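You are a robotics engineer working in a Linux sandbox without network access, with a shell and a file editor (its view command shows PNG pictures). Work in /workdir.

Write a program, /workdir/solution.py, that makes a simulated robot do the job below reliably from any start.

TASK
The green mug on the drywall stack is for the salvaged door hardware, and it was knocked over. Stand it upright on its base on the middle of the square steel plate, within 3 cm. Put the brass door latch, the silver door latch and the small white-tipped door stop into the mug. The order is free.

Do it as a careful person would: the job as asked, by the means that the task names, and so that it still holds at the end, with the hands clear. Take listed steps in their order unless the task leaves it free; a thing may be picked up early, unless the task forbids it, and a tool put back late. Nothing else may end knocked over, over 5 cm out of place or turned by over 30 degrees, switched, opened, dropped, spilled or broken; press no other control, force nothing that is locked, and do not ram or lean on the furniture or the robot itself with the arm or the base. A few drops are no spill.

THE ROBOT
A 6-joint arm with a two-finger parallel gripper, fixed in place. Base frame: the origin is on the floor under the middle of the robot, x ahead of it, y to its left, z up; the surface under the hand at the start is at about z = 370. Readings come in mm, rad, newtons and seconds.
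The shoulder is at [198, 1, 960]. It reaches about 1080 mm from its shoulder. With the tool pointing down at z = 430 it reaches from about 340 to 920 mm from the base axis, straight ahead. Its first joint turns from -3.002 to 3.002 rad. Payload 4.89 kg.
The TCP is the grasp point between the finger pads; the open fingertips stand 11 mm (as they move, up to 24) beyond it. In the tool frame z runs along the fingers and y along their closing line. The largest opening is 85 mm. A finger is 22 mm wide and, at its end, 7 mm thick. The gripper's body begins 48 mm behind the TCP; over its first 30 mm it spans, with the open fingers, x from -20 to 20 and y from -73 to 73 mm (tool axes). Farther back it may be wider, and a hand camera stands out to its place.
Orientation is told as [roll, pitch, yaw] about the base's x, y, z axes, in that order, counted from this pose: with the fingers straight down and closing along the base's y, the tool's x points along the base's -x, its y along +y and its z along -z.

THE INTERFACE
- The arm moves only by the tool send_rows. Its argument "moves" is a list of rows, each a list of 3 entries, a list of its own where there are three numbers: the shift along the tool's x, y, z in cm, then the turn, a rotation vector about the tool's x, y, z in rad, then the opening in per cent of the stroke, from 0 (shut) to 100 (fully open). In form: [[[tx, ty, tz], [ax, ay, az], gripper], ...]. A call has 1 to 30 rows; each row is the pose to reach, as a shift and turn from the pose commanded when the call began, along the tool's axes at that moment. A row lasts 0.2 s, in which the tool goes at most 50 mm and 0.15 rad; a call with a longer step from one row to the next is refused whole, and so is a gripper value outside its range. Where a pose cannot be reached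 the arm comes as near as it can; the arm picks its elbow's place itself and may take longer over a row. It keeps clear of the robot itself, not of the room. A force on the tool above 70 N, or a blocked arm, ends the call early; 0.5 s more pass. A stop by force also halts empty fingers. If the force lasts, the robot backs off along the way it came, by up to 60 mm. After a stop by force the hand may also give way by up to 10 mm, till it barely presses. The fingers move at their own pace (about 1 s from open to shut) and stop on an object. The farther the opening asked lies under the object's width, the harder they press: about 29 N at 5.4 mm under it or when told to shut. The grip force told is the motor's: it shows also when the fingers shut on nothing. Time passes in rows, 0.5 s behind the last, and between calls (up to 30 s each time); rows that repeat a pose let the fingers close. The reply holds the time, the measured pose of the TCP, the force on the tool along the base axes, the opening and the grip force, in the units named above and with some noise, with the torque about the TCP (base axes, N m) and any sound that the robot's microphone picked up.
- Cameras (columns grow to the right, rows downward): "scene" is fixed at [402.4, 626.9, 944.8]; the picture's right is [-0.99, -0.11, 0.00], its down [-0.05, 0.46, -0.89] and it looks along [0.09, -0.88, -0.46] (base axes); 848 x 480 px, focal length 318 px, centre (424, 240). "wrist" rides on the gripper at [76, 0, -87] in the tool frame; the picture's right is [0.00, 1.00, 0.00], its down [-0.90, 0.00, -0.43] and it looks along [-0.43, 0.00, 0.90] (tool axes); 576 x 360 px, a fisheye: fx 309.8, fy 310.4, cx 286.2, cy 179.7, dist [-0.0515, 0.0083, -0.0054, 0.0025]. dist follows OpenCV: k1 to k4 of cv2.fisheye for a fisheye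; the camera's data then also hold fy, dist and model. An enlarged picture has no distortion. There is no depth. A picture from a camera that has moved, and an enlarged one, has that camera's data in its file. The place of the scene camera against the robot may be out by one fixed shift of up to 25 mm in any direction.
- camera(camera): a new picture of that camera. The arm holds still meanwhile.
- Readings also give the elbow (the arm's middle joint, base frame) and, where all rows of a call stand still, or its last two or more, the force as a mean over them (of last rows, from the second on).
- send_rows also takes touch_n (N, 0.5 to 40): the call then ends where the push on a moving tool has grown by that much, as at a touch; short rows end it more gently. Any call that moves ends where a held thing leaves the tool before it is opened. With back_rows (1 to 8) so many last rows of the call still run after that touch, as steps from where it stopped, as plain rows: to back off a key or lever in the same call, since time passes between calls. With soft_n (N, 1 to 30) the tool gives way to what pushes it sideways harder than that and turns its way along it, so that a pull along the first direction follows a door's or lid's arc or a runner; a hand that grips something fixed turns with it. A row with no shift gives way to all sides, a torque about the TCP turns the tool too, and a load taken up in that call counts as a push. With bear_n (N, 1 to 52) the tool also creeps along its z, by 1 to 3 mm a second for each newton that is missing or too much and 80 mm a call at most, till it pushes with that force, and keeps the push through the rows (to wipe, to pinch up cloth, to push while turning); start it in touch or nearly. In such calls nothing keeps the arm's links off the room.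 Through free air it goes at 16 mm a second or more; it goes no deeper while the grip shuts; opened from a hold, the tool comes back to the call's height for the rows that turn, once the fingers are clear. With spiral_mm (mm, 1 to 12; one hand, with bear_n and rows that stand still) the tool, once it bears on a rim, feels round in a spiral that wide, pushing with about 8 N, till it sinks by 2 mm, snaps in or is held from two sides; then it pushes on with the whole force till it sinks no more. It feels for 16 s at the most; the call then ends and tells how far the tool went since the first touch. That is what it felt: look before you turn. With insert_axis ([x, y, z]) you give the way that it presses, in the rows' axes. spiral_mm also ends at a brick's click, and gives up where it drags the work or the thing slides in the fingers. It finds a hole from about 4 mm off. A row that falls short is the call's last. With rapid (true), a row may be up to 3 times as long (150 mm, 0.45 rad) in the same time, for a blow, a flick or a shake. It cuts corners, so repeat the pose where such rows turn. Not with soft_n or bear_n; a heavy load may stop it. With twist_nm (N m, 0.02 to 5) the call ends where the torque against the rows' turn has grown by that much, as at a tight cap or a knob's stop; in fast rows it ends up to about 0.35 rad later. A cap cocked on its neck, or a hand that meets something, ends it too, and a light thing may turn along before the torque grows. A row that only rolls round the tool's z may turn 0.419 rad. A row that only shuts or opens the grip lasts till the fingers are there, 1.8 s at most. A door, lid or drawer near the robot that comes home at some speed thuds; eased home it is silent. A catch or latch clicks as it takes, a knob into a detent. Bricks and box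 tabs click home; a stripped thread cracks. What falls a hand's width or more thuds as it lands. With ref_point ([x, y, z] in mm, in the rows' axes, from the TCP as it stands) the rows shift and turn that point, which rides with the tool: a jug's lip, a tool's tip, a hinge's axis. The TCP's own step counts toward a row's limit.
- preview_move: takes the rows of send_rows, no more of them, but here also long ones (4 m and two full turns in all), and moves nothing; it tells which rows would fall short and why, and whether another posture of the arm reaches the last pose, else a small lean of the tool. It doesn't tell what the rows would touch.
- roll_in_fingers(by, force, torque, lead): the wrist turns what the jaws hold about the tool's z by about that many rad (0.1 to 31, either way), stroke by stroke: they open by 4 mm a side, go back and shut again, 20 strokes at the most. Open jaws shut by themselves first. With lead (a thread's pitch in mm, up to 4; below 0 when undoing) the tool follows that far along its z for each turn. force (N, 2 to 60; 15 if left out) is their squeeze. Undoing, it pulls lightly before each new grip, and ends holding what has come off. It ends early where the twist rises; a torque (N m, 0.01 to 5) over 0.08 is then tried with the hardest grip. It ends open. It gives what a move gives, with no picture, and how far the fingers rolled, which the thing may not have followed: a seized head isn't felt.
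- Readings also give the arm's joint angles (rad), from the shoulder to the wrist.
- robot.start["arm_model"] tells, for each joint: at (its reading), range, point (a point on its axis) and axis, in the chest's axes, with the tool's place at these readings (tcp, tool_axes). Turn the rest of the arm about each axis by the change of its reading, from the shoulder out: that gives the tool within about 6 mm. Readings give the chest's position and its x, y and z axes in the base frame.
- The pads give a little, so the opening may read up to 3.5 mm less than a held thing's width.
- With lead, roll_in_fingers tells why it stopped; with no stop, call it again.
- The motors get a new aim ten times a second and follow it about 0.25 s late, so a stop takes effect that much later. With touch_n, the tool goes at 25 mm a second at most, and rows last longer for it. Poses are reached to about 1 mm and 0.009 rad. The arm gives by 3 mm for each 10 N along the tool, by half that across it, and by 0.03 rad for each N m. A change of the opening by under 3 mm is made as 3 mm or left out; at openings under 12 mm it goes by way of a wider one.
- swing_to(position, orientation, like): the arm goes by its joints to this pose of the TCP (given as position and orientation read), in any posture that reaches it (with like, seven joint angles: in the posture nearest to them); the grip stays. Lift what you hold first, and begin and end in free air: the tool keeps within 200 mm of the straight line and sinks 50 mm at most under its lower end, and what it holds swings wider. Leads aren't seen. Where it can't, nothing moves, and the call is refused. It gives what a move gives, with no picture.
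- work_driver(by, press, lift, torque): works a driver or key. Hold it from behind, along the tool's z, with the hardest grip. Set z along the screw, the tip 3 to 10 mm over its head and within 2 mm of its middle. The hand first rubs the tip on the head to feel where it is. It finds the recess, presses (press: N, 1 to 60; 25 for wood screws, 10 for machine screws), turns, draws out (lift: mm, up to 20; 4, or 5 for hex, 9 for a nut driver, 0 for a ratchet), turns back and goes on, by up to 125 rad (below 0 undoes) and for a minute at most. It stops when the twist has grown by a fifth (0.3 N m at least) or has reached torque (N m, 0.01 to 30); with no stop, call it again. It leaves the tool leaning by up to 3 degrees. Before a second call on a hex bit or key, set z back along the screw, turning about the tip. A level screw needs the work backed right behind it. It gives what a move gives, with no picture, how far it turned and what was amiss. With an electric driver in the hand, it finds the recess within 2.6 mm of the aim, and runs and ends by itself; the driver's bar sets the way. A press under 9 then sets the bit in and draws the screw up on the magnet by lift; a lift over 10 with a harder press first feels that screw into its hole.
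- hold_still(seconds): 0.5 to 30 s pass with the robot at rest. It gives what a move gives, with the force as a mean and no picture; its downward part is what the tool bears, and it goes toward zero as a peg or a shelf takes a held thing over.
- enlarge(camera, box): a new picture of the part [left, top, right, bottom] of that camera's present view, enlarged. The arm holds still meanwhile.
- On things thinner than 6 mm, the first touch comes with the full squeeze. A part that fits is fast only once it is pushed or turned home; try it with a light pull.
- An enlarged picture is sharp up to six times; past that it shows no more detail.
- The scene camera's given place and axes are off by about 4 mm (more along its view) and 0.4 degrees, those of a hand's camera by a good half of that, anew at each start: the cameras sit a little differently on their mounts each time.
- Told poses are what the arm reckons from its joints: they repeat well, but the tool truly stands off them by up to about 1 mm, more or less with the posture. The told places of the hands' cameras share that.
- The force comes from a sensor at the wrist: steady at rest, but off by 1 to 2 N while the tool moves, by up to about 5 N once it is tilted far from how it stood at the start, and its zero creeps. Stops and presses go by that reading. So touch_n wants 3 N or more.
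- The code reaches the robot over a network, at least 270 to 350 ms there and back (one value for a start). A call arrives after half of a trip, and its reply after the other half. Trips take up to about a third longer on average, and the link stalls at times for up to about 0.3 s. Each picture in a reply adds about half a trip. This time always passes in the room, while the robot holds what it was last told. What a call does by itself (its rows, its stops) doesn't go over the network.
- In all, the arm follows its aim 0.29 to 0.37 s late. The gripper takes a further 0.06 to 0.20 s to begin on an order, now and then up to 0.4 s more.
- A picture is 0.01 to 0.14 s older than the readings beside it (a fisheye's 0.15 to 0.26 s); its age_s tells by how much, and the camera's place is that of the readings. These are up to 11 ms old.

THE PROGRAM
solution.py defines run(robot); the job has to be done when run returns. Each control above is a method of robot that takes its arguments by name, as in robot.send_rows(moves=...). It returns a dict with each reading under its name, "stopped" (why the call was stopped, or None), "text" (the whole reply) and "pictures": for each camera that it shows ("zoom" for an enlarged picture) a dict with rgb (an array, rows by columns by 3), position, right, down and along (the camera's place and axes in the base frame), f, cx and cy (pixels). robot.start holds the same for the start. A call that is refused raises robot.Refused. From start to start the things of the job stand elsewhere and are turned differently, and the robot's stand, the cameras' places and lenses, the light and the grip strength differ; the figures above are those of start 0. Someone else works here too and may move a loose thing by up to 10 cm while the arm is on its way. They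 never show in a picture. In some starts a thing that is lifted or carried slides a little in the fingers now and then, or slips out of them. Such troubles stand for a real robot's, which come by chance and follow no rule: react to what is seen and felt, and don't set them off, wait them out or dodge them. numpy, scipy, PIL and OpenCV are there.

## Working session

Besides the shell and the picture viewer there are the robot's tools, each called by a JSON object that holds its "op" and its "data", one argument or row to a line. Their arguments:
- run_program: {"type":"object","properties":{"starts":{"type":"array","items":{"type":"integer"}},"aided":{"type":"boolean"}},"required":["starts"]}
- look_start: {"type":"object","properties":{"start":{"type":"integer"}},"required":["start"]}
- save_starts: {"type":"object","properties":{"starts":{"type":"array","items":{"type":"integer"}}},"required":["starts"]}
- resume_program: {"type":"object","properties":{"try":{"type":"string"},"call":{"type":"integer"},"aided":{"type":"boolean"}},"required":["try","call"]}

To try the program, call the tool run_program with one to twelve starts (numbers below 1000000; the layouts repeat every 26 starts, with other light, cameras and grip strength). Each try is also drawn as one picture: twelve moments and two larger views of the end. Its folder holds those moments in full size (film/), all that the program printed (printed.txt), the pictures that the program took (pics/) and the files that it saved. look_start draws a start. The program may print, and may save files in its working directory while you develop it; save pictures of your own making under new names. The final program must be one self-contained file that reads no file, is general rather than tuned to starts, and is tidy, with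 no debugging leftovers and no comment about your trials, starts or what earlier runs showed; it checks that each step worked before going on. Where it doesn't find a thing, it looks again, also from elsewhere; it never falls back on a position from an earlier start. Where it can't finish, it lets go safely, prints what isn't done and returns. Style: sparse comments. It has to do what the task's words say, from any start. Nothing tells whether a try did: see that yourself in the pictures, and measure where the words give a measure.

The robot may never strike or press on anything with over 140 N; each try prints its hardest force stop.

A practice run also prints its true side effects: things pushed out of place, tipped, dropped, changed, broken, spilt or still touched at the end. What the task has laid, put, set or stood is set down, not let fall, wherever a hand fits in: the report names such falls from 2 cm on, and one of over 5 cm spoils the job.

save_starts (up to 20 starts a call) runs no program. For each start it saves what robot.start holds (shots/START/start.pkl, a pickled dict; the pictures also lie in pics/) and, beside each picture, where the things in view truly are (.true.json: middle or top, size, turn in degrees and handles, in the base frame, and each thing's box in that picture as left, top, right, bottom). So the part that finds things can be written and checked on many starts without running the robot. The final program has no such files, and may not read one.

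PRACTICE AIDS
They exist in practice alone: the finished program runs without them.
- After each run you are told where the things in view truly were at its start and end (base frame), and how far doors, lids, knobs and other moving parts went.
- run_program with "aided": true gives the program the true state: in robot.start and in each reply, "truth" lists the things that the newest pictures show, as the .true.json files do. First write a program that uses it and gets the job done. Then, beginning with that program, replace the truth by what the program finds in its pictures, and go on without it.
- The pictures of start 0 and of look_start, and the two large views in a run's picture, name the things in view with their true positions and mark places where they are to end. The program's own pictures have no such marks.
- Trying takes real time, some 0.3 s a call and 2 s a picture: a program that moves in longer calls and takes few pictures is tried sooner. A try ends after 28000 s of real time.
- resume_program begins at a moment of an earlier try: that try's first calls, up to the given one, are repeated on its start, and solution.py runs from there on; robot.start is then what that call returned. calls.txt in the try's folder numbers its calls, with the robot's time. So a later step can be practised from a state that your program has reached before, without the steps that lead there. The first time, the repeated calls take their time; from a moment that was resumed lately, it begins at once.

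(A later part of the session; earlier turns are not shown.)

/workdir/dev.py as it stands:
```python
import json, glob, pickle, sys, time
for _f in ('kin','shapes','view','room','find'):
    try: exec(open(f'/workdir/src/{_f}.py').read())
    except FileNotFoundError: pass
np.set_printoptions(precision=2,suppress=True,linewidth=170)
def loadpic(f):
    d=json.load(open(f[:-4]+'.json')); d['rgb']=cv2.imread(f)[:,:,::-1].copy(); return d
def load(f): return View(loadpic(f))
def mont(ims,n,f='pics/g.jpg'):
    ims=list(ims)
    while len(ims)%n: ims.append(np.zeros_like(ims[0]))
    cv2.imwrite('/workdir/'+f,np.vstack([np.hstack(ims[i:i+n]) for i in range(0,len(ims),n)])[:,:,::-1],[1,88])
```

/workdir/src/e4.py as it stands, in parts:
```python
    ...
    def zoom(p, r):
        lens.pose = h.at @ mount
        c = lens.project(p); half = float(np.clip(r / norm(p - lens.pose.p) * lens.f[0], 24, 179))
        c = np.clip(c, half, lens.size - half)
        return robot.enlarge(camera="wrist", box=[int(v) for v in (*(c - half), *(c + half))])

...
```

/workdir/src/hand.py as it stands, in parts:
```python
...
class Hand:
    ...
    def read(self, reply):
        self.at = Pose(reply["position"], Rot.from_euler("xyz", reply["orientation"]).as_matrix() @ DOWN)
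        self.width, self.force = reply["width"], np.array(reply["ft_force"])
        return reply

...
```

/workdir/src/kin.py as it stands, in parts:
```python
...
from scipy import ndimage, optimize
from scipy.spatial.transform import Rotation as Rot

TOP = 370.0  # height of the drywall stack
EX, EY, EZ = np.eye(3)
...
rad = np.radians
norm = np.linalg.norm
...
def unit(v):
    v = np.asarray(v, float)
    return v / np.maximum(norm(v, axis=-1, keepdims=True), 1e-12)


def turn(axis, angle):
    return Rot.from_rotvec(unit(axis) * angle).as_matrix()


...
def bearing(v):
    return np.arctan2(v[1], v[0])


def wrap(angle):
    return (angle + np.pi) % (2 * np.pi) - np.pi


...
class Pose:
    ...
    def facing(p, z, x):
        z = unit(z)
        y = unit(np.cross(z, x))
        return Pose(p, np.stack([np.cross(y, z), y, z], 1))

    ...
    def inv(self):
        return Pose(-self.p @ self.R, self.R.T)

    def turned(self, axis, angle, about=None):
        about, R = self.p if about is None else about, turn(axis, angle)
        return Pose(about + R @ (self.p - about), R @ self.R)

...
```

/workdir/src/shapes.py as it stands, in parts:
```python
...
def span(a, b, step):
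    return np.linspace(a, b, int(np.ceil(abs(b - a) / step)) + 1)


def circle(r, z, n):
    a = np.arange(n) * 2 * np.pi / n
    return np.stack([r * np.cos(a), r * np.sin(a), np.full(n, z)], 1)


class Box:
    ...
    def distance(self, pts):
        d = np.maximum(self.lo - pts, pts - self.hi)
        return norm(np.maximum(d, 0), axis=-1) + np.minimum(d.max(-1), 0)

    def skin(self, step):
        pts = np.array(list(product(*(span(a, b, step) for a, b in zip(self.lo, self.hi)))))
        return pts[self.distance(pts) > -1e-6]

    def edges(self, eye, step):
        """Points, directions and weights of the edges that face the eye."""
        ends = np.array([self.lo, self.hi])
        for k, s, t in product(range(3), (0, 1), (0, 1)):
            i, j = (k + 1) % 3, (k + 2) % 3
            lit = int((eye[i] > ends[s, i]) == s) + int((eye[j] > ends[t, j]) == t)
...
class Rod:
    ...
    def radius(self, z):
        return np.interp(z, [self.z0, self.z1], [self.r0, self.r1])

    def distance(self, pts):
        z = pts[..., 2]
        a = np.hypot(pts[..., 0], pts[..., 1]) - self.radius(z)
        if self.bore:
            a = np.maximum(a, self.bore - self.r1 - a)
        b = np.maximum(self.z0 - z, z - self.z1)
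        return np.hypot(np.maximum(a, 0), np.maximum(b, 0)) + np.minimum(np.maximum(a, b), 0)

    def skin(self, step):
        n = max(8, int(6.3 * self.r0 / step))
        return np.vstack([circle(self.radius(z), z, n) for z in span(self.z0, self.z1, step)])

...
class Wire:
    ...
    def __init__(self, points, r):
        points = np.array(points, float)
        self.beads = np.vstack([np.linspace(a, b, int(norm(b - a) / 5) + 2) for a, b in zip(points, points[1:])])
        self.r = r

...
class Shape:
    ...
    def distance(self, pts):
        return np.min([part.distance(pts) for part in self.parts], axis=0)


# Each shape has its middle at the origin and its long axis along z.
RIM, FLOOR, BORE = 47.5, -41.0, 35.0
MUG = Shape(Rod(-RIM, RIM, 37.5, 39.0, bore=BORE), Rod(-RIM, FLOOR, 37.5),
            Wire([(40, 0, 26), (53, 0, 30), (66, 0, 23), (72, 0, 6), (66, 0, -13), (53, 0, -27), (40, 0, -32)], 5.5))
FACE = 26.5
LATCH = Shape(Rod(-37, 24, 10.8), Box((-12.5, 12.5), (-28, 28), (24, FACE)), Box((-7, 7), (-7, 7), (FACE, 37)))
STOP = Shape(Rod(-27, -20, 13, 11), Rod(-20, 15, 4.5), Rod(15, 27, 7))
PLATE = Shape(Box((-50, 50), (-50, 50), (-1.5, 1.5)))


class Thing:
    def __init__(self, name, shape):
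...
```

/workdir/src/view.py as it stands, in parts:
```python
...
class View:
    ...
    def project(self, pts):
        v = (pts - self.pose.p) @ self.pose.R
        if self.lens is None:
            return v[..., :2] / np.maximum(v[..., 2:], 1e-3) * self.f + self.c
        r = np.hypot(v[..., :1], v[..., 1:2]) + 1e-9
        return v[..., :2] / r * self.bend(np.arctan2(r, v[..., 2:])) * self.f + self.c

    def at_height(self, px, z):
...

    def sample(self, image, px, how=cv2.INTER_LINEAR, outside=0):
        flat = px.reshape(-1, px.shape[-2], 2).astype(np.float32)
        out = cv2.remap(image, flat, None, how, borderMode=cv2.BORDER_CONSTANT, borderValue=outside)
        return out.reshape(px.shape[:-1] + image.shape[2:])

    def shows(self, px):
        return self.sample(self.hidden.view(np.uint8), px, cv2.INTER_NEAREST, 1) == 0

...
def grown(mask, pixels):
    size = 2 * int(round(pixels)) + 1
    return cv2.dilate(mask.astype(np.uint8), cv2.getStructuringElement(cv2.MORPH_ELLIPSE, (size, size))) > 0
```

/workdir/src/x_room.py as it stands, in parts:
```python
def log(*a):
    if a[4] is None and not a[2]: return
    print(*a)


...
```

```bash
cd /workdir; python - <<'EOF'
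import re
s=open('src/shapes.py').read()
s=s.replace('''    def skin(self, step):
        return (self.beads[::2, None] + self.r * np.vstack([np.eye(3), -np.eye(3)])).reshape(-1, 3)
''','''    def skin(self, step):
        return (self.beads[::2, None] + self.r * np.vstack([np.eye(3), -np.eye(3)])).reshape(-1, 3)

    def edges(self, eye, step):
        ways = unit(np.gradient(self.beads, axis=0))
        across = unit(np.cross(ways, eye - self.beads))
        for side in (-1, 1):
            yield self.beads + side * self.r * across, ways, step / 4
''')
s=s.replace('''        self.beads = np.vstack([np.linspace(a, b, int(norm(b - a) / 5) + 2) for a, b in zip(points, points[1:])])
''','''        self.beads = CubicSpline(np.arange(len(points)), points)(np.linspace(0, len(points) - 1, 26))
''')
s=s.replace('''        return np.min([part.distance(pts) for part in self.parts], axis=0)
''','''        return np.min([part.distance(pts) for part in self.parts], axis=0)

    def exposed(self, pts, eye):
        """Which points the shape itself doesn't hide from the eye."""
        rays = pts + unit(eye - pts) * np.geomspace(2, 2 * self.size, 18)[:, None, None]
        return self.distance(rays).min(0) > -0.4

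    def edges(self, eye, step):
        """Points, directions and weights of the edges that the eye sees."""
        found = [(p, d, np.full(len(p), w)) for part in self.parts for p, d, w in part.edges(eye, step)]
        pts, ways, weights = map(np.concatenate, zip(*found))
        seen = self.exposed(pts, eye)
        return pts[seen], ways[seen], (weights * norm(np.cross(ways, unit(eye - pts)), axis=1))[seen]
''')
s=s.replace("yield self.beads + side * self.r * across, ways, step / 4","yield self.beads + side * self.r * across, ways, 4 / step")
open('src/shapes.py','w').write(s)
s=open('src/kin.py').read()
s=s.replace("from scipy.spatial","from scipy.interpolate import CubicSpline\nfrom scipy.spatial")
open('src/kin.py','w').write(s)
EOF
cat > src/find.py <<'EOF'


# ---------------------------------------------------------------- fitting shapes to pictures

class Match:
    """Measures how well the edges of a shape lie on the edges in a picture."""

    def __init__(self, view, shape, tint=np.eye(3)):
        self.view, self.shape = view, shape
        self.image = view.log @ np.float32(tint)
        self.fields = {}

    def field(self, blur):
        """Direction of the picture's edges as a double angle, at a strength from 0 to 1."""
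        blur = round(max(blur, 1.0) * 2) / 2
        if blur not in self.fields:
            soft = cv2.GaussianBlur(self.image, None, blur)
            gx, gy = (np.atleast_3d(cv2.Sobel(soft, -1, *way)) * blur / 8 for way in ((1, 0), (0, 1)))
            xx, yy, xy = (gx * gx).mean(-1), (gy * gy).mean(-1), (gx * gy).mean(-1)
            peak = cv2.dilate(xx + yy, np.ones((int(3 * blur) | 1,) * 2)) + FAINT ** 2
            self.fields[blur] = np.dstack([xx - yy, 2 * xy]) * (~grown(self.view.hidden, 2 * blur) / peak)[..., None]
        return self.fields[blur]

    def edges(self, pose, step):
        return self.shape.edges(pose.inv()(self.view.pose.p), step)

    def trace(self, pose, edges):
        px = self.view.project(pose(edges[0]))
        dx, dy = unit(self.view.project(pose(edges[0] + edges[1])) - px).T
        return px, np.stack([dy * dy - dx * dx, -2 * dx * dy], 1) * edges[2][:, None]

    def score(self, pose, edges, blur):
        px, ways = self.trace(pose, edges)
        total = edges[2].sum()
        shown = edges[2][self.view.shows(px)].sum()
        return (self.view.sample(self.field(blur), px) * ways).sum() / max(shown, 0.5 * total)

    def refine(self, pose, ways, blurs):
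        """Shifts along all but the last of the ways, and turns about the last, for the best score."""
        scale = self.view.scale(pose.p)
        for blur in blurs:
            edges, start = self.edges(pose, 2.0), pose

            def moved(x):
                return start.turned(ways[-1], x[-1] / self.shape.size) + x[:-1] @ ways[:-1]

            simplex = np.vstack([np.zeros(len(ways)), np.eye(len(ways)) * 1.5 * max(blur, 1 / scale)])
            best = optimize.minimize(lambda x: -self.score(moved(x), edges, blur * scale), simplex[0], method="Nelder-Mead",
                                     options=dict(initial_simplex=simplex, xatol=0.1 * blur, fatol=0.002))
            pose = moved(best.x)
        return -best.fun, pose

    def search(self, poses, radius):
        """The best fit among the poses, each shifted over the stack by up to the radius."""
        view, centre = self.view, poses[0].p
        blur = 0.9 + self.shape.size / 60
        shrink = min(1.0, 1 / (blur * view.scale(centre)))
        field = cv2.GaussianBlur(self.field(blur * view.scale(centre)), None, 0.8 / shrink)
        field = cv2.warpAffine(field, np.eye(2, 3) * shrink, (view.size * shrink).astype(int))
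        steps = span(-radius, radius, 1.2 * blur)
        shifts = np.array([(x, y, 0) for x, y in product(steps, steps)])
        hits = []
        for pose in poses:
            edges = self.edges(pose, 4.0)
            px, ways = self.trace(pose, edges)
            moves = view.project(pose.p + shifts) - view.project(pose.p)
            scores = (view.sample(field, (px + moves[:, None]) * shrink) * ways).sum((1, 2)) / edges[2].sum()
            hits.append((scores.max(), pose + shifts[scores.argmax()]))
        hits.sort(key=lambda hit: -hit[0])
        hits = [self.refine(pose, np.eye(3), [blur]) for _, pose in hits[:6]]
        hits.sort(key=lambda hit: -hit[0])
        return max((self.refine(pose, np.eye(3), [blur / 2, blur / 3]) for _, pose in hits[:3]), key=lambda hit: hit[0])


FAINT = 0.025
EOF
python - <<'EOF'
s=open('/workdir/src/view.py').read()
s=s.replace('''    def sample(self''','''    def scale(self, point):
        """Pixels per mm at the point."""
        return self.f[0] / norm(point - self.pose.p)

    def sample(self''')
open('/workdir/src/view.py','w').write(s)
EOF
cat >> dev.py <<'EOF'
def rests(shape):
    if shape is MUG:
        out=[Pose((0,0,RIM))]
        for s in (1,-1): out.append(Pose.facing((0,0,38.3),EX+0.016*EZ,s*np.cos(0.48)*EY-np.sin(0.48)*EZ))
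        return out
    if shape is LATCH: return [Pose.facing((0,0,11.8),EX+0.028*EZ,EZ)]
    if shape is STOP: return [Pose((0,0,27)),Pose.facing((0,0,10),EX-0.125*EZ,EZ)]
    if shape is PLATE: return [Pose((0,0,1.5))]
def draw(v,shape,pose,im=None,col=(255,0,255)):
    im=v.rgb.copy() if im is None else im
    e=shape.edges(pose.inv()(v.pose.p),2.0)
    for p in v.project(pose(e[0])): cv2.circle(im,(int(p[0]*16),int(p[1]*16)),10,col,-1,cv2.LINE_AA,4)
    return im
EOF
cat > t8.py <<'EOF'
from dev import *
G=np.array([[-.5],[1],[-.5]])
ims=[]
names={'mug':MUG,'door latch':LATCH,'door stop':STOP,'square steel cover':PLATE}
for d in sorted(glob.glob('runs/01[01]_*'))[:int(sys.argv[1])]:
    truth=[t for t in json.load(open(d+'/truth.json')) if t['name'] in names]
    for f in sorted(glob.glob(d+'/pics/*zoom.png'))[2:]:
        v=load(f); c=v.at_height(v.c,385)
        t=min(truth,key=lambda t:norm(t['centre']-c)); out=[]
        t0=time.time()
        for nm,sh in names.items():
            m=Match(v,sh,G if sh is MUG else np.eye(3))
            poses=[Pose((c[0],c[1],TOP),turn(EZ,a))@r for r in rests(sh) for a in (rad(np.arange(0,90 if sh is PLATE else 360,8)) if not(sh is STOP and r.z[2]>.9) else [0])]
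            s,p=m.search(poses,35)
            out.append(f"{nm[:6]} {s:.2f}"+('*' if nm==t['name'] else ' '))
            if nm==t['name']:
                err=(p.p+(19*p.x if sh is MUG else 0)-t['centre'])[:2]
                ye=np.degrees(wrap((bearing(p.x if sh in(MUG,PLATE) else p.z)-rad(t['yaw']))*(4 if sh is PLATE else 1)))/(4 if sh is PLATE else 1)
                ims.append(draw(v,sh,p))
        print(f[5:-9],*out,err.round(1),round(ye,1) if t['name']!='door stop' else '',f'{time.time()-t0:.1f}s')
mont([cv2.resize(i,(480,480),interpolation=cv2.INTER_AREA) for i in ims[:12]],4)
EOF
python t8.py 3
```

```text
010_start52/pics/026 mug 0.07  door l 0.24  door s 0.23  square 0.59* [-0.5 -5.1] 0.3 2.1s
010_start52/pics/029 mug 0.12  door l 0.49* door s 0.26  square 0.31  [-1.9 -4.5] -0.7 2.1s
010_start52/pics/033 mug 0.52* door l 0.26  door s 0.15  square 0.28  [-4.1 -1.1] -0.4 2.2s
010_start52/pics/036 mug 0.00  door l 0.08  door s 0.52* square 0.05  [-4.2 -1.1]  2.2s
010_start52/pics/040 mug 0.02  door l 0.46* door s 0.25  square 0.14  [-3.8  0.3] -0.2 2.0s
011_start53/pics/025 mug 0.16  door l 0.57* door s 0.27  square 0.12  [-0.8  3.3] -0.0 1.8s
011_start53/pics/029 mug 0.01  door l 0.19  door s 0.17  square 0.65* [0.4 3.6] -0.5 1.9s
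011_start53/pics/033 mug 0.49* door l 0.22  door s 0.11  square 0.27  [-1.5  5.3] 0.1 2.1s
011_start53/pics/036 mug 0.31  door l 0.33* door s 0.25  square 0.18  [-2.7  5.9] 2.8 2.1s
011_start53/pics/040 mug 0.01  door l 0.07  door s 0.39* square 0.07  [1.6 3.4]  2.1s
011_start54/pics/026 mug 0.18  door l 0.43* door s 0.34  square 0.22  [-1.8  3. ] -0.1 2.0s
011_start54/pics/029 mug 0.01  door l 0.26  door s 0.19  square 0.56* [-0.2  2.8] 0.5 2.0s
011_start54/pics/033 mug 0.49* door l 0.21  door s 0.10  square 0.31  [-2.7  5.1] 0.3 2.1s
011_start54/pics/037 mug 0.02  door l 0.35* door s 0.32  square 0.16  [-0.   3.5] -0.6 2.1s
011_start54/pics/040 mug 0.01  door l 0.10  door s 0.41* square 0.06  [-0.4  1.8]  2.1s
```

View /workdir/pics/g.jpg

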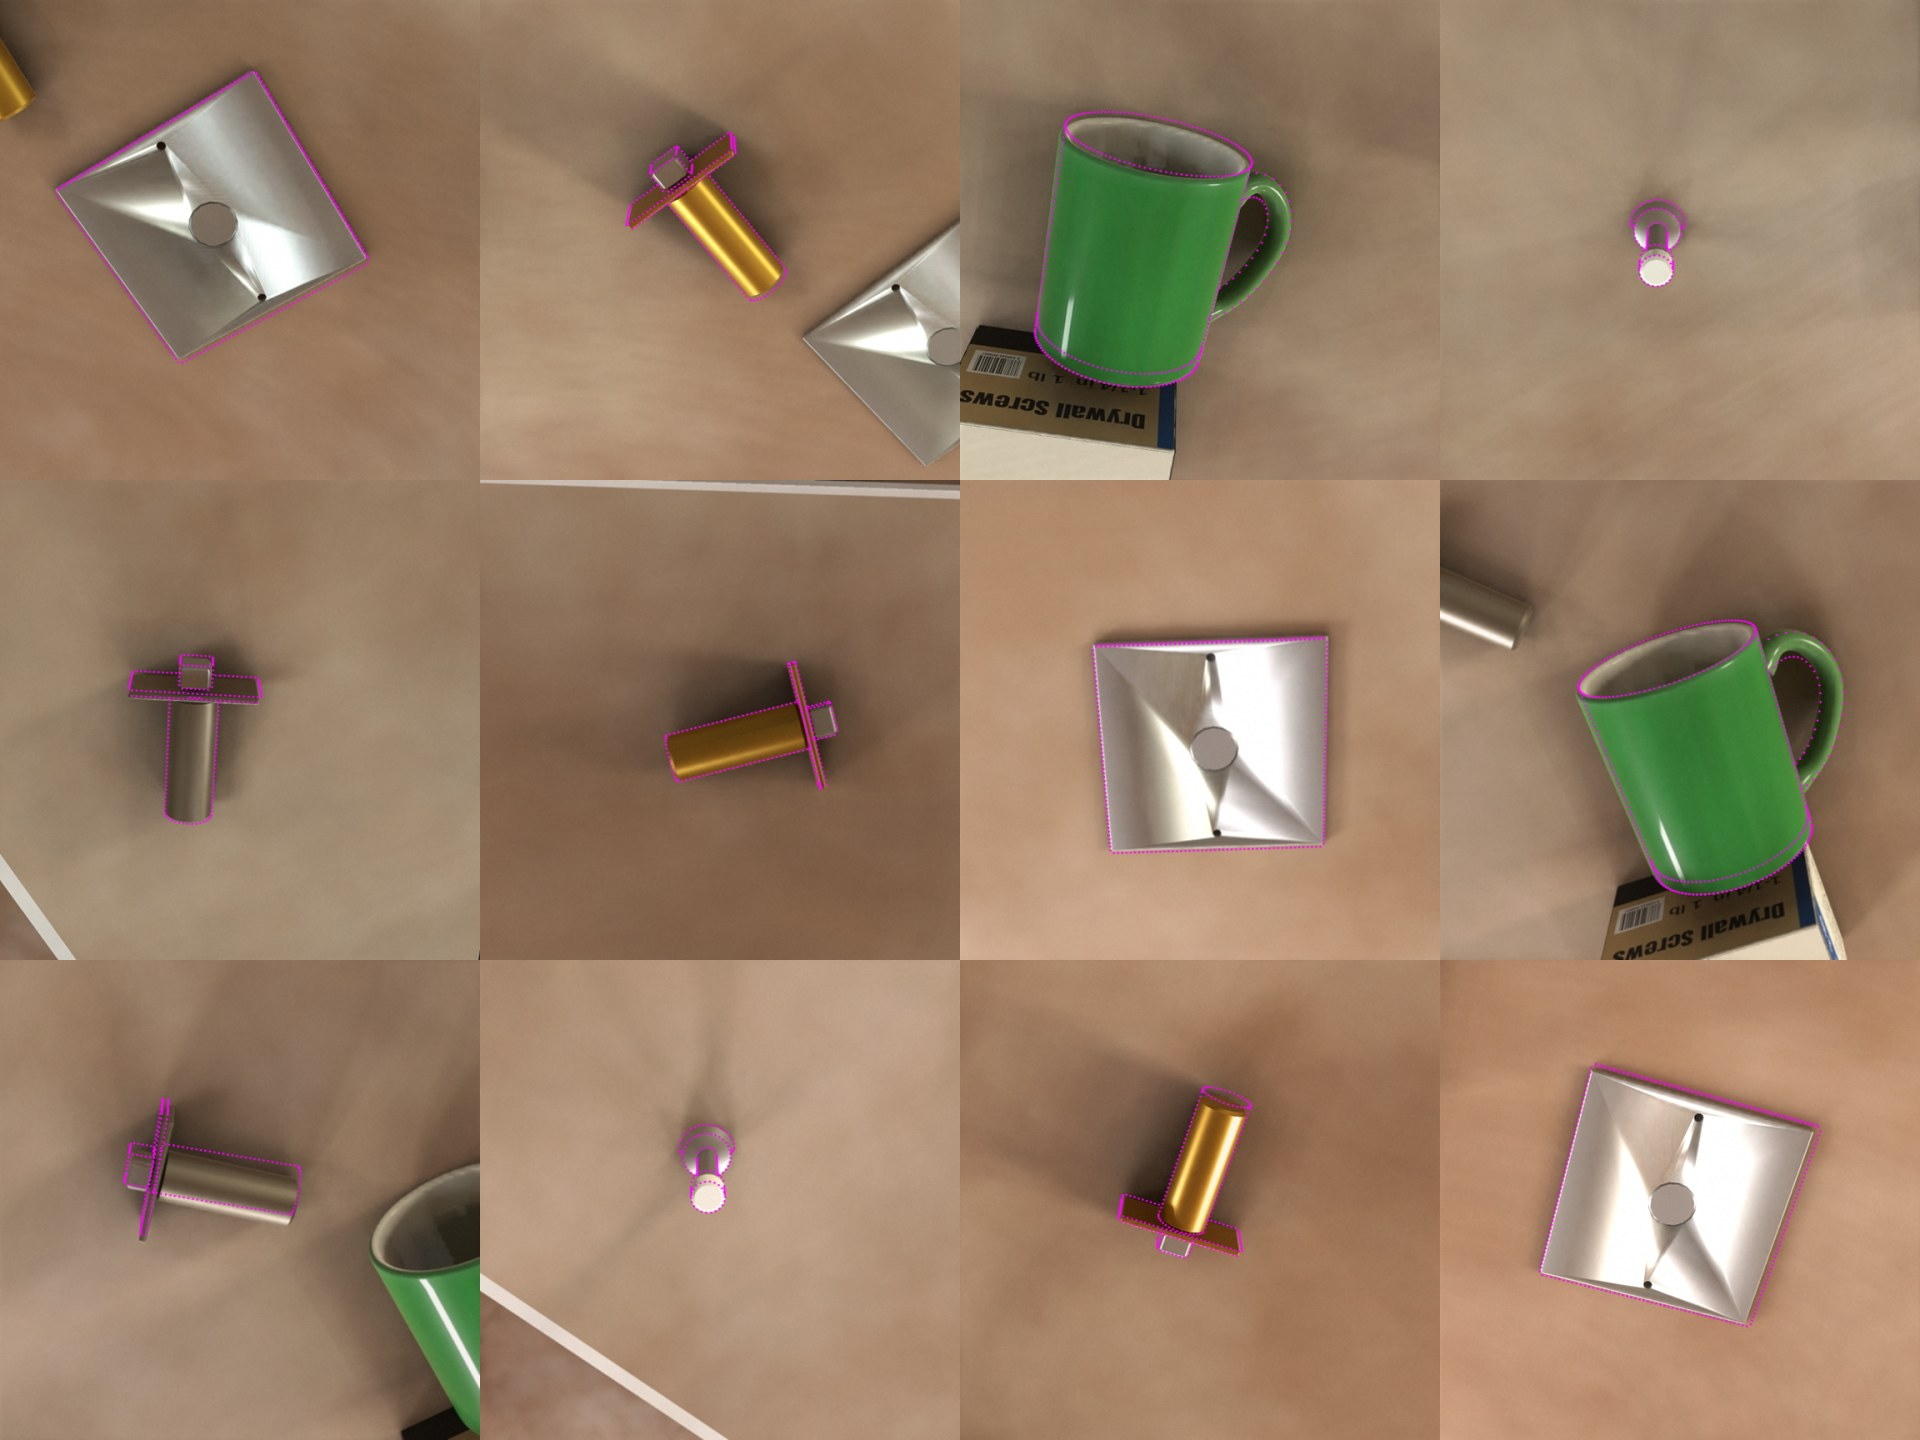

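```bash
cd /workdir; cat >> dev.py <<'EOF'
names={'mug':MUG,'door latch':LATCH,'door stop':STOP,'square steel cover':PLATE}
def cases(pat='runs/01[01]_*'):
    for d in sorted(glob.glob(pat)):
        truth=[t for t in json.load(open(d+'/truth.json')) if t['name'] in names]
        for f in sorted(glob.glob(d+'/pics/*zoom.png'))[2:]:
            v=load(f); c=v.at_height(v.c,385)
            yield f,v,min(truth,key=lambda t:norm(t['centre']-c))
EOF
cat > t9.py <<'EOF'
from dev import *
ims=[];n=0
for f,v,t in cases():
    if t['name']!='door latch': continue
    c=v.project(np.array(t['centre'])).astype(int)
    crop=lambda im: cv2.resize(im[c[1]-125:c[1]+125,c[0]-125:c[0]+125],(320,320))
    px=v.rgb[c[1]-8:c[1]+8,c[0]-8:c[0]+8].mean((0,1))
    if px[0]>2*px[2]: continue
    def g(img,b):
        soft=cv2.GaussianBlur(img,None,b); return np.array([np.atleast_3d(cv2.Sobel(soft,-1,*w))/8 for w in((1,0),(0,1))])
    a=g(v.log,1.2)-g(v.log,3.0)
    m=np.sqrt((a**2).sum(0).mean(-1))
    ch=v.log[...,0]-v.log[...,2]
    print(f,np.median(m))
    vis=lambda x:np.dstack([np.clip(x*255,0,255).astype(np.uint8)]*3)
    ims+=[crop(v.rgb),crop(vis(m/0.025)),crop(vis(cv2.GaussianBlur(ch,None,1)/0.7))]
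mont(ims[:30],6)
EOF
python t9.py
```

```text
runs/010_start52/pics/040_zoom.png 0.0018732942
runs/011_start53/pics/036_zoom.png 0.0021044486
runs/011_start54/pics/037_zoom.png 0.0018728469
runs/011_start55/pics/040_zoom.png 0.0022707144
runs/011_start56/pics/036_zoom.png 0.0047144657
runs/011_start57/pics/036_zoom.png 0.0011545192
runs/011_start59/pics/029_zoom.png 0.0013299047
runs/011_start60/pics/025_zoom.png 0.0016408509
runs/011_start61/pics/040_zoom.png 0.00260845
runs/011_start64/pics/025_zoom.png 0.00409707
runs/011_start66/pics/036_zoom.png 0.0022754292
runs/011_start67/pics/031_zoom.png 0.0024745995
runs/011_start68/pics/037_zoom.png 0.0023571763
```

View /workdir/pics/g.jpg

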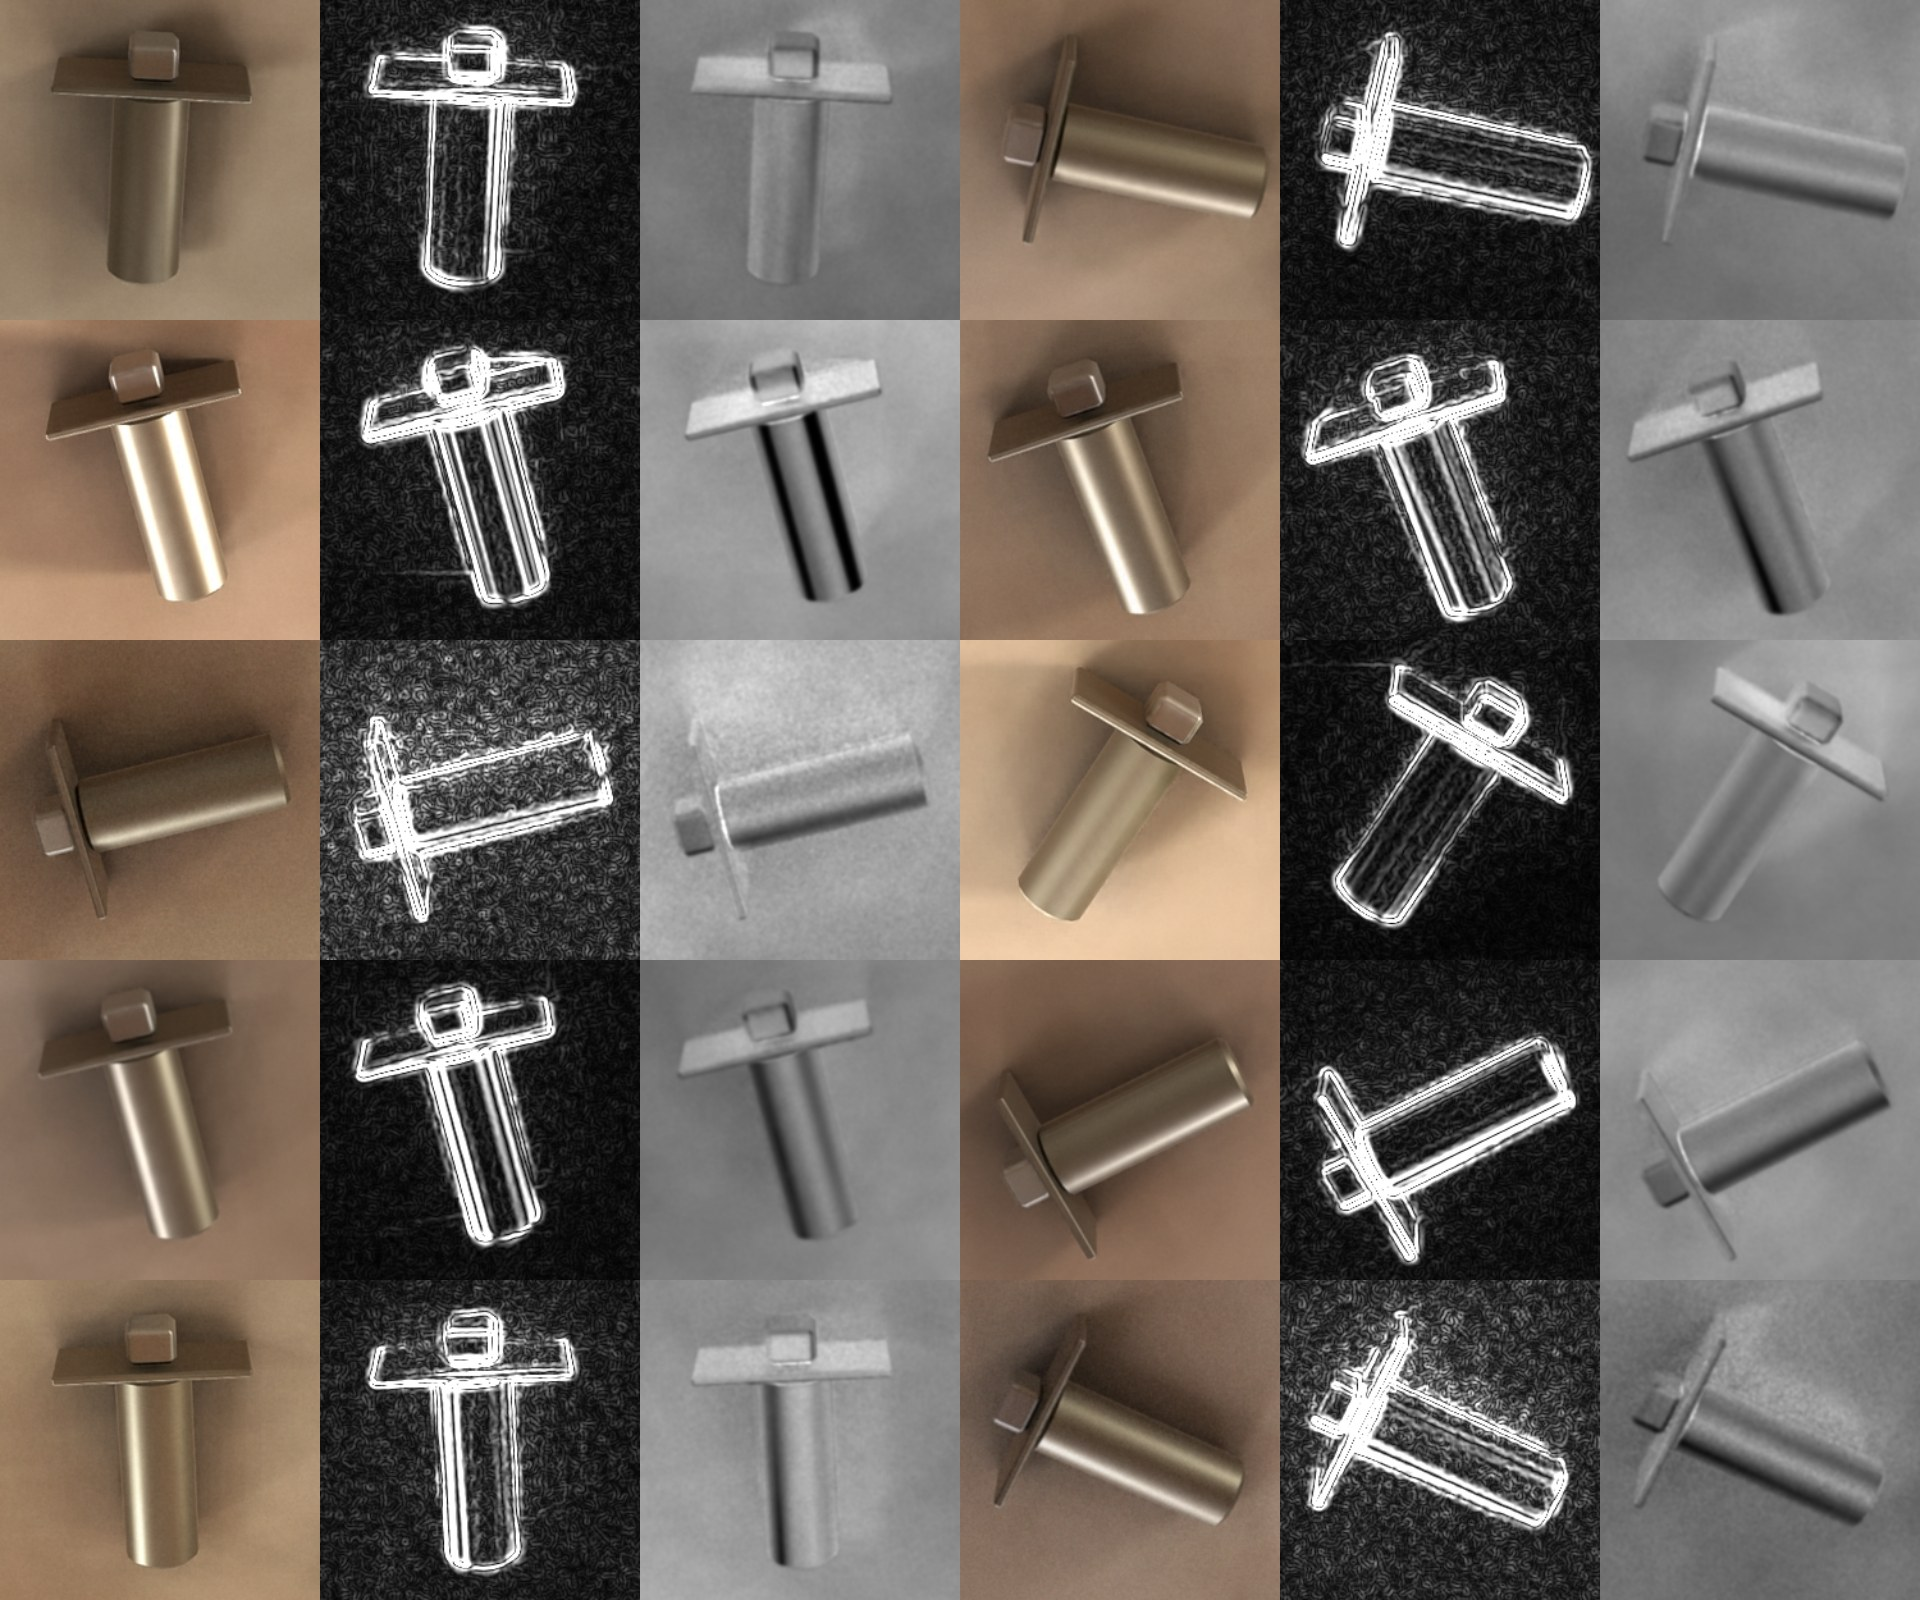

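```bash
cd /workdir; python - <<'EOF'
s=open('src/shapes.py').read()
i=s.index('    def exposed(self'); j=s.index('# Each shape has')
s=s[:i]+'''    def sight_gap(self, pts, eye, depths):
        """How near the lines of sight come to the shape, at these depths before the points."""
        return self.distance(pts + unit(eye - pts) * depths[:, None, None]).min(0)

    def exposed(self, pts, eye):
        return self.sight_gap(pts, eye, np.geomspace(2, 2 * self.size, 16)) > -0.4

    def edges(self, eye, step):
        """Points, directions and weights of the edges that the eye sees, and points just outside them."""
        found = [(p, d, np.full(len(p), w)) for part in self.parts for p, d, w in part.edges(eye, step)]
        pts, ways, weights = map(np.concatenate, zip(*found))
        seen = self.exposed(pts, eye)
        across = np.cross(ways, unit(eye - pts))[seen]
        pts, ways, weights = pts[seen], ways[seen], weights[seen] * norm(across, axis=1)
        depths = np.geomspace(3, 2 * self.size, 9)
        around = np.vstack([pts + 3 * unit(across), pts - 3 * unit(across)])
        return pts, ways, weights, around[self.sight_gap(around, eye, np.r_[-depths, 0, depths]) > 2.4]


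'''+s[j:]
open('src/shapes.py','w').write(s)
EOF
cat > src/find.py <<'EOF'


# ---------------------------------------------------------------- fitting shapes to pictures

TINTS = np.float32([[1 / 3, 1, -0.5], [1 / 3, 0, 1], [1 / 3, -1, -0.5]])
KK = dict(k=16, out=1.0, eps=0.0006, dil=5)


class Match:
    """Scores a shape's pose: the picture should have edges along its edges, and none just outside."""

    def __init__(self, view, shape, tints=TINTS):
        self.view, self.shape = view, shape
        image = view.log @ tints
        band = cv2.GaussianBlur(image, None, 1.2) - cv2.GaussianBlur(image, None, 3.0)
        gx, gy = (np.atleast_3d(cv2.Sobel(band, -1, *way)) / 8 for way in ((1, 0), (0, 1)))
        grain = np.percentile((gx * gx + gy * gy)[~view.hidden][::7], 35, axis=0) + KK['eps'] ** 2
        xx, yy, xy = (((a * b) / grain).mean(-1, dtype=np.float32) for a, b in ((gx, gx), (gy, gy), (gx, gy)))
        peak = cv2.dilate(xx + yy, np.ones((KK['dil'],) * 2)) + KK['k']
        busy = ((xx + yy) / (xx + yy + KK['k'])) ** 2
        self.sharp = np.dstack([(xx - yy) / peak, 2 * xy / peak, busy * KK['out']]) * ~view.hidden[..., None]
        self.fields = {}

    def field(self, blur):
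        if blur not in self.fields:
            self.fields[blur] = cv2.GaussianBlur(self.sharp, None, blur)
        return self.fields[blur]

    def edges(self, pose, step):
        return self.shape.edges(pose.inv()(self.view.pose.p), step)

    def trace(self, pose, edges):
        """Where to sample the field, and what each of its channels counts there."""
        pts, ways, weights, around = edges
        px = self.view.project(pose(np.vstack([pts, around])))
        dx, dy = unit(self.view.project(pose(pts + ways)) - px[:len(pts)]).T
        counts = np.zeros((len(px), 3))
        counts[:len(pts), :2] = np.stack([dy * dy - dx * dx, -2 * dx * dy], 1) * weights[:, None] / weights.sum()
        counts[len(pts):, 2] = -1 / len(around)
        return px, counts

    def score(self, pose, edges, field):
        px, counts = self.trace(pose, edges)
        shown = np.average(self.view.shows(px[:len(edges[2])]), weights=edges[2])
        return (self.view.sample(field, px) * counts).sum() / max(shown, 0.5)

    def refine(self, pose, ways, blurs):
        """Shifts along all but the last of the ways, and turns about the last, for the best score."""
        for blur in blurs:
            edges, start = self.edges(pose, 2.0 + blur), pose
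            field = self.field(round(blur * self.view.scale(pose.p), 1))

            def moved(x):
                return start.turned(ways[-1], x[-1] / self.shape.size) + x[:-1] @ ways[:-1]

            simplex = np.vstack([np.zeros(len(ways)), np.eye(len(ways)) * (0.5 + 1.5 * blur)])
            best = optimize.minimize(lambda x: -self.score(moved(x), edges, field), simplex[0], method="Nelder-Mead",
                                     options=dict(initial_simplex=simplex, xatol=0.15 * blur, fatol=0.002))
            pose = moved(best.x)
        return -best.fun, pose

    def search(self, poses, radius):
        """The best fit among the poses, each shifted over the stack by up to the radius."""
        view, blur = self.view, 0.7 + self.shape.size / 50
        field = self.field(round(blur * view.scale(poses[0].p), 1))
        steps = span(-radius, radius, 1.2 * blur)
        shifts = np.array([(x, y, 0) for x, y in product(steps, steps)])
        hits = []
        for pose in poses:
            px, counts = self.trace(pose, self.edges(pose, 3 * blur))
            moves = view.project(pose.p + shifts) - view.project(pose.p)
            scores = view.sample(field, px + moves[:, None]).reshape(len(shifts), -1) @ counts.ravel()
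            hits.append((scores.max(), pose + shifts[scores.argmax()]))
        for keep, blurs in ((6, [blur]), (2, [0.7, 0.35])):
            hits = [self.refine(pose, np.eye(3), blurs) for _, pose in sorted(hits, key=lambda hit: -hit[0])[:keep]]
        return max(hits, key=lambda hit: hit[0])
EOF
cat > t8.py <<'EOF'
from dev import *
from multiprocessing import Pool
cv2.setNumThreads(1)
for a in sys.argv[2:]: k,x=a.split('='); KK[k]=eval(x)
def one(c):
    f,v,t=c; c=v.at_height(v.c,385); out={}
    for nm,sh in names.items():
        m=Match(v,sh,TINTS[:,2:] if sh is MUG else TINTS)
        poses=[Pose((c[0],c[1],TOP),turn(EZ,a))@r for r in rests(sh) for a in (rad(np.arange(0,90 if sh is PLATE else 360,8)) if not(sh is STOP and r.z[2]>.9) else [0])]
        s,p=m.search(poses,35); out[nm]=(s,p.p,p.R)
    return f,t,out
if __name__=='__main__':
    t0=time.time(); res=Pool(2).map(one,list(cases())[:int(sys.argv[1])]); pickle.dump(res,open('/tmp/fits.pkl','wb'))
    for nm in names:
        right=sorted((round(o[nm][0],2),f[14:16]+f[-13:-9]) for f,t,o in res if t['name']==nm); wrong=sorted((round(o[nm][0],2),f[14:16]+f[-13:-9],t['name'][:6]) for f,t,o in res if t['name']!=nm)
        print(nm,'right',[(float(a),b) for a,b in right[:3]],'median',right[len(right)//2][0],'\n     wrong',[(float(a),*b) for a,*b in wrong[-4:]])
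    print(time.time()-t0)
    ims=[]
    for nm in names:
        for f,t,o in sorted((r for r in res if r[1]['name']==nm),key=lambda r:r[2][nm][0])[:3]:
            ims.append(cv2.resize(draw(load(f),names[nm],Pose(*o[nm][1:])),(480,480),interpolation=cv2.INTER_AREA))
    mont(ims,3)
EOF
OMP_NUM_THREADS=1 python t8.py 65
```

```text
mug right [(-0.0, '53/033'), (0.0, '59/033'), (-0.0, '60/032')] median 0.02 
     wrong [(0.05, '61/026', 'door l'), (0.06, '59/036', 'door l'), (0.06, '66/026', 'door l'), (0.07, '60/040', 'door l')]
door latch right [(-0.01, '55/029'), (0.0, '54/026'), (0.0, '57/026')] median 0.24 
     wrong [(0.12, '64/036', 'square'), (0.12, '67/034', 'mug'), (0.12, '67/038', 'square'), (0.14, '57/033', 'mug')]
door stop right [(0.23, '53/040'), (0.24, '54/040'), (0.24, '57/040')] median 0.25 
     wrong [(0.03, '66/029', 'square'), (0.03, '68/033', 'mug'), (0.04, '56/026', 'square'), (0.04, '64/025', 'door l')]
square steel cover right [(0.19, '67/038'), (0.2, '60/036'), (0.21, '53/029')] median 0.33 
     wrong [(0.04, '53/036', 'door l'), (0.04, '56/033', 'mug'), (0.05, '60/025', 'door l'), (0.05, '64/025', 'door l')]
107.70249128341675
```

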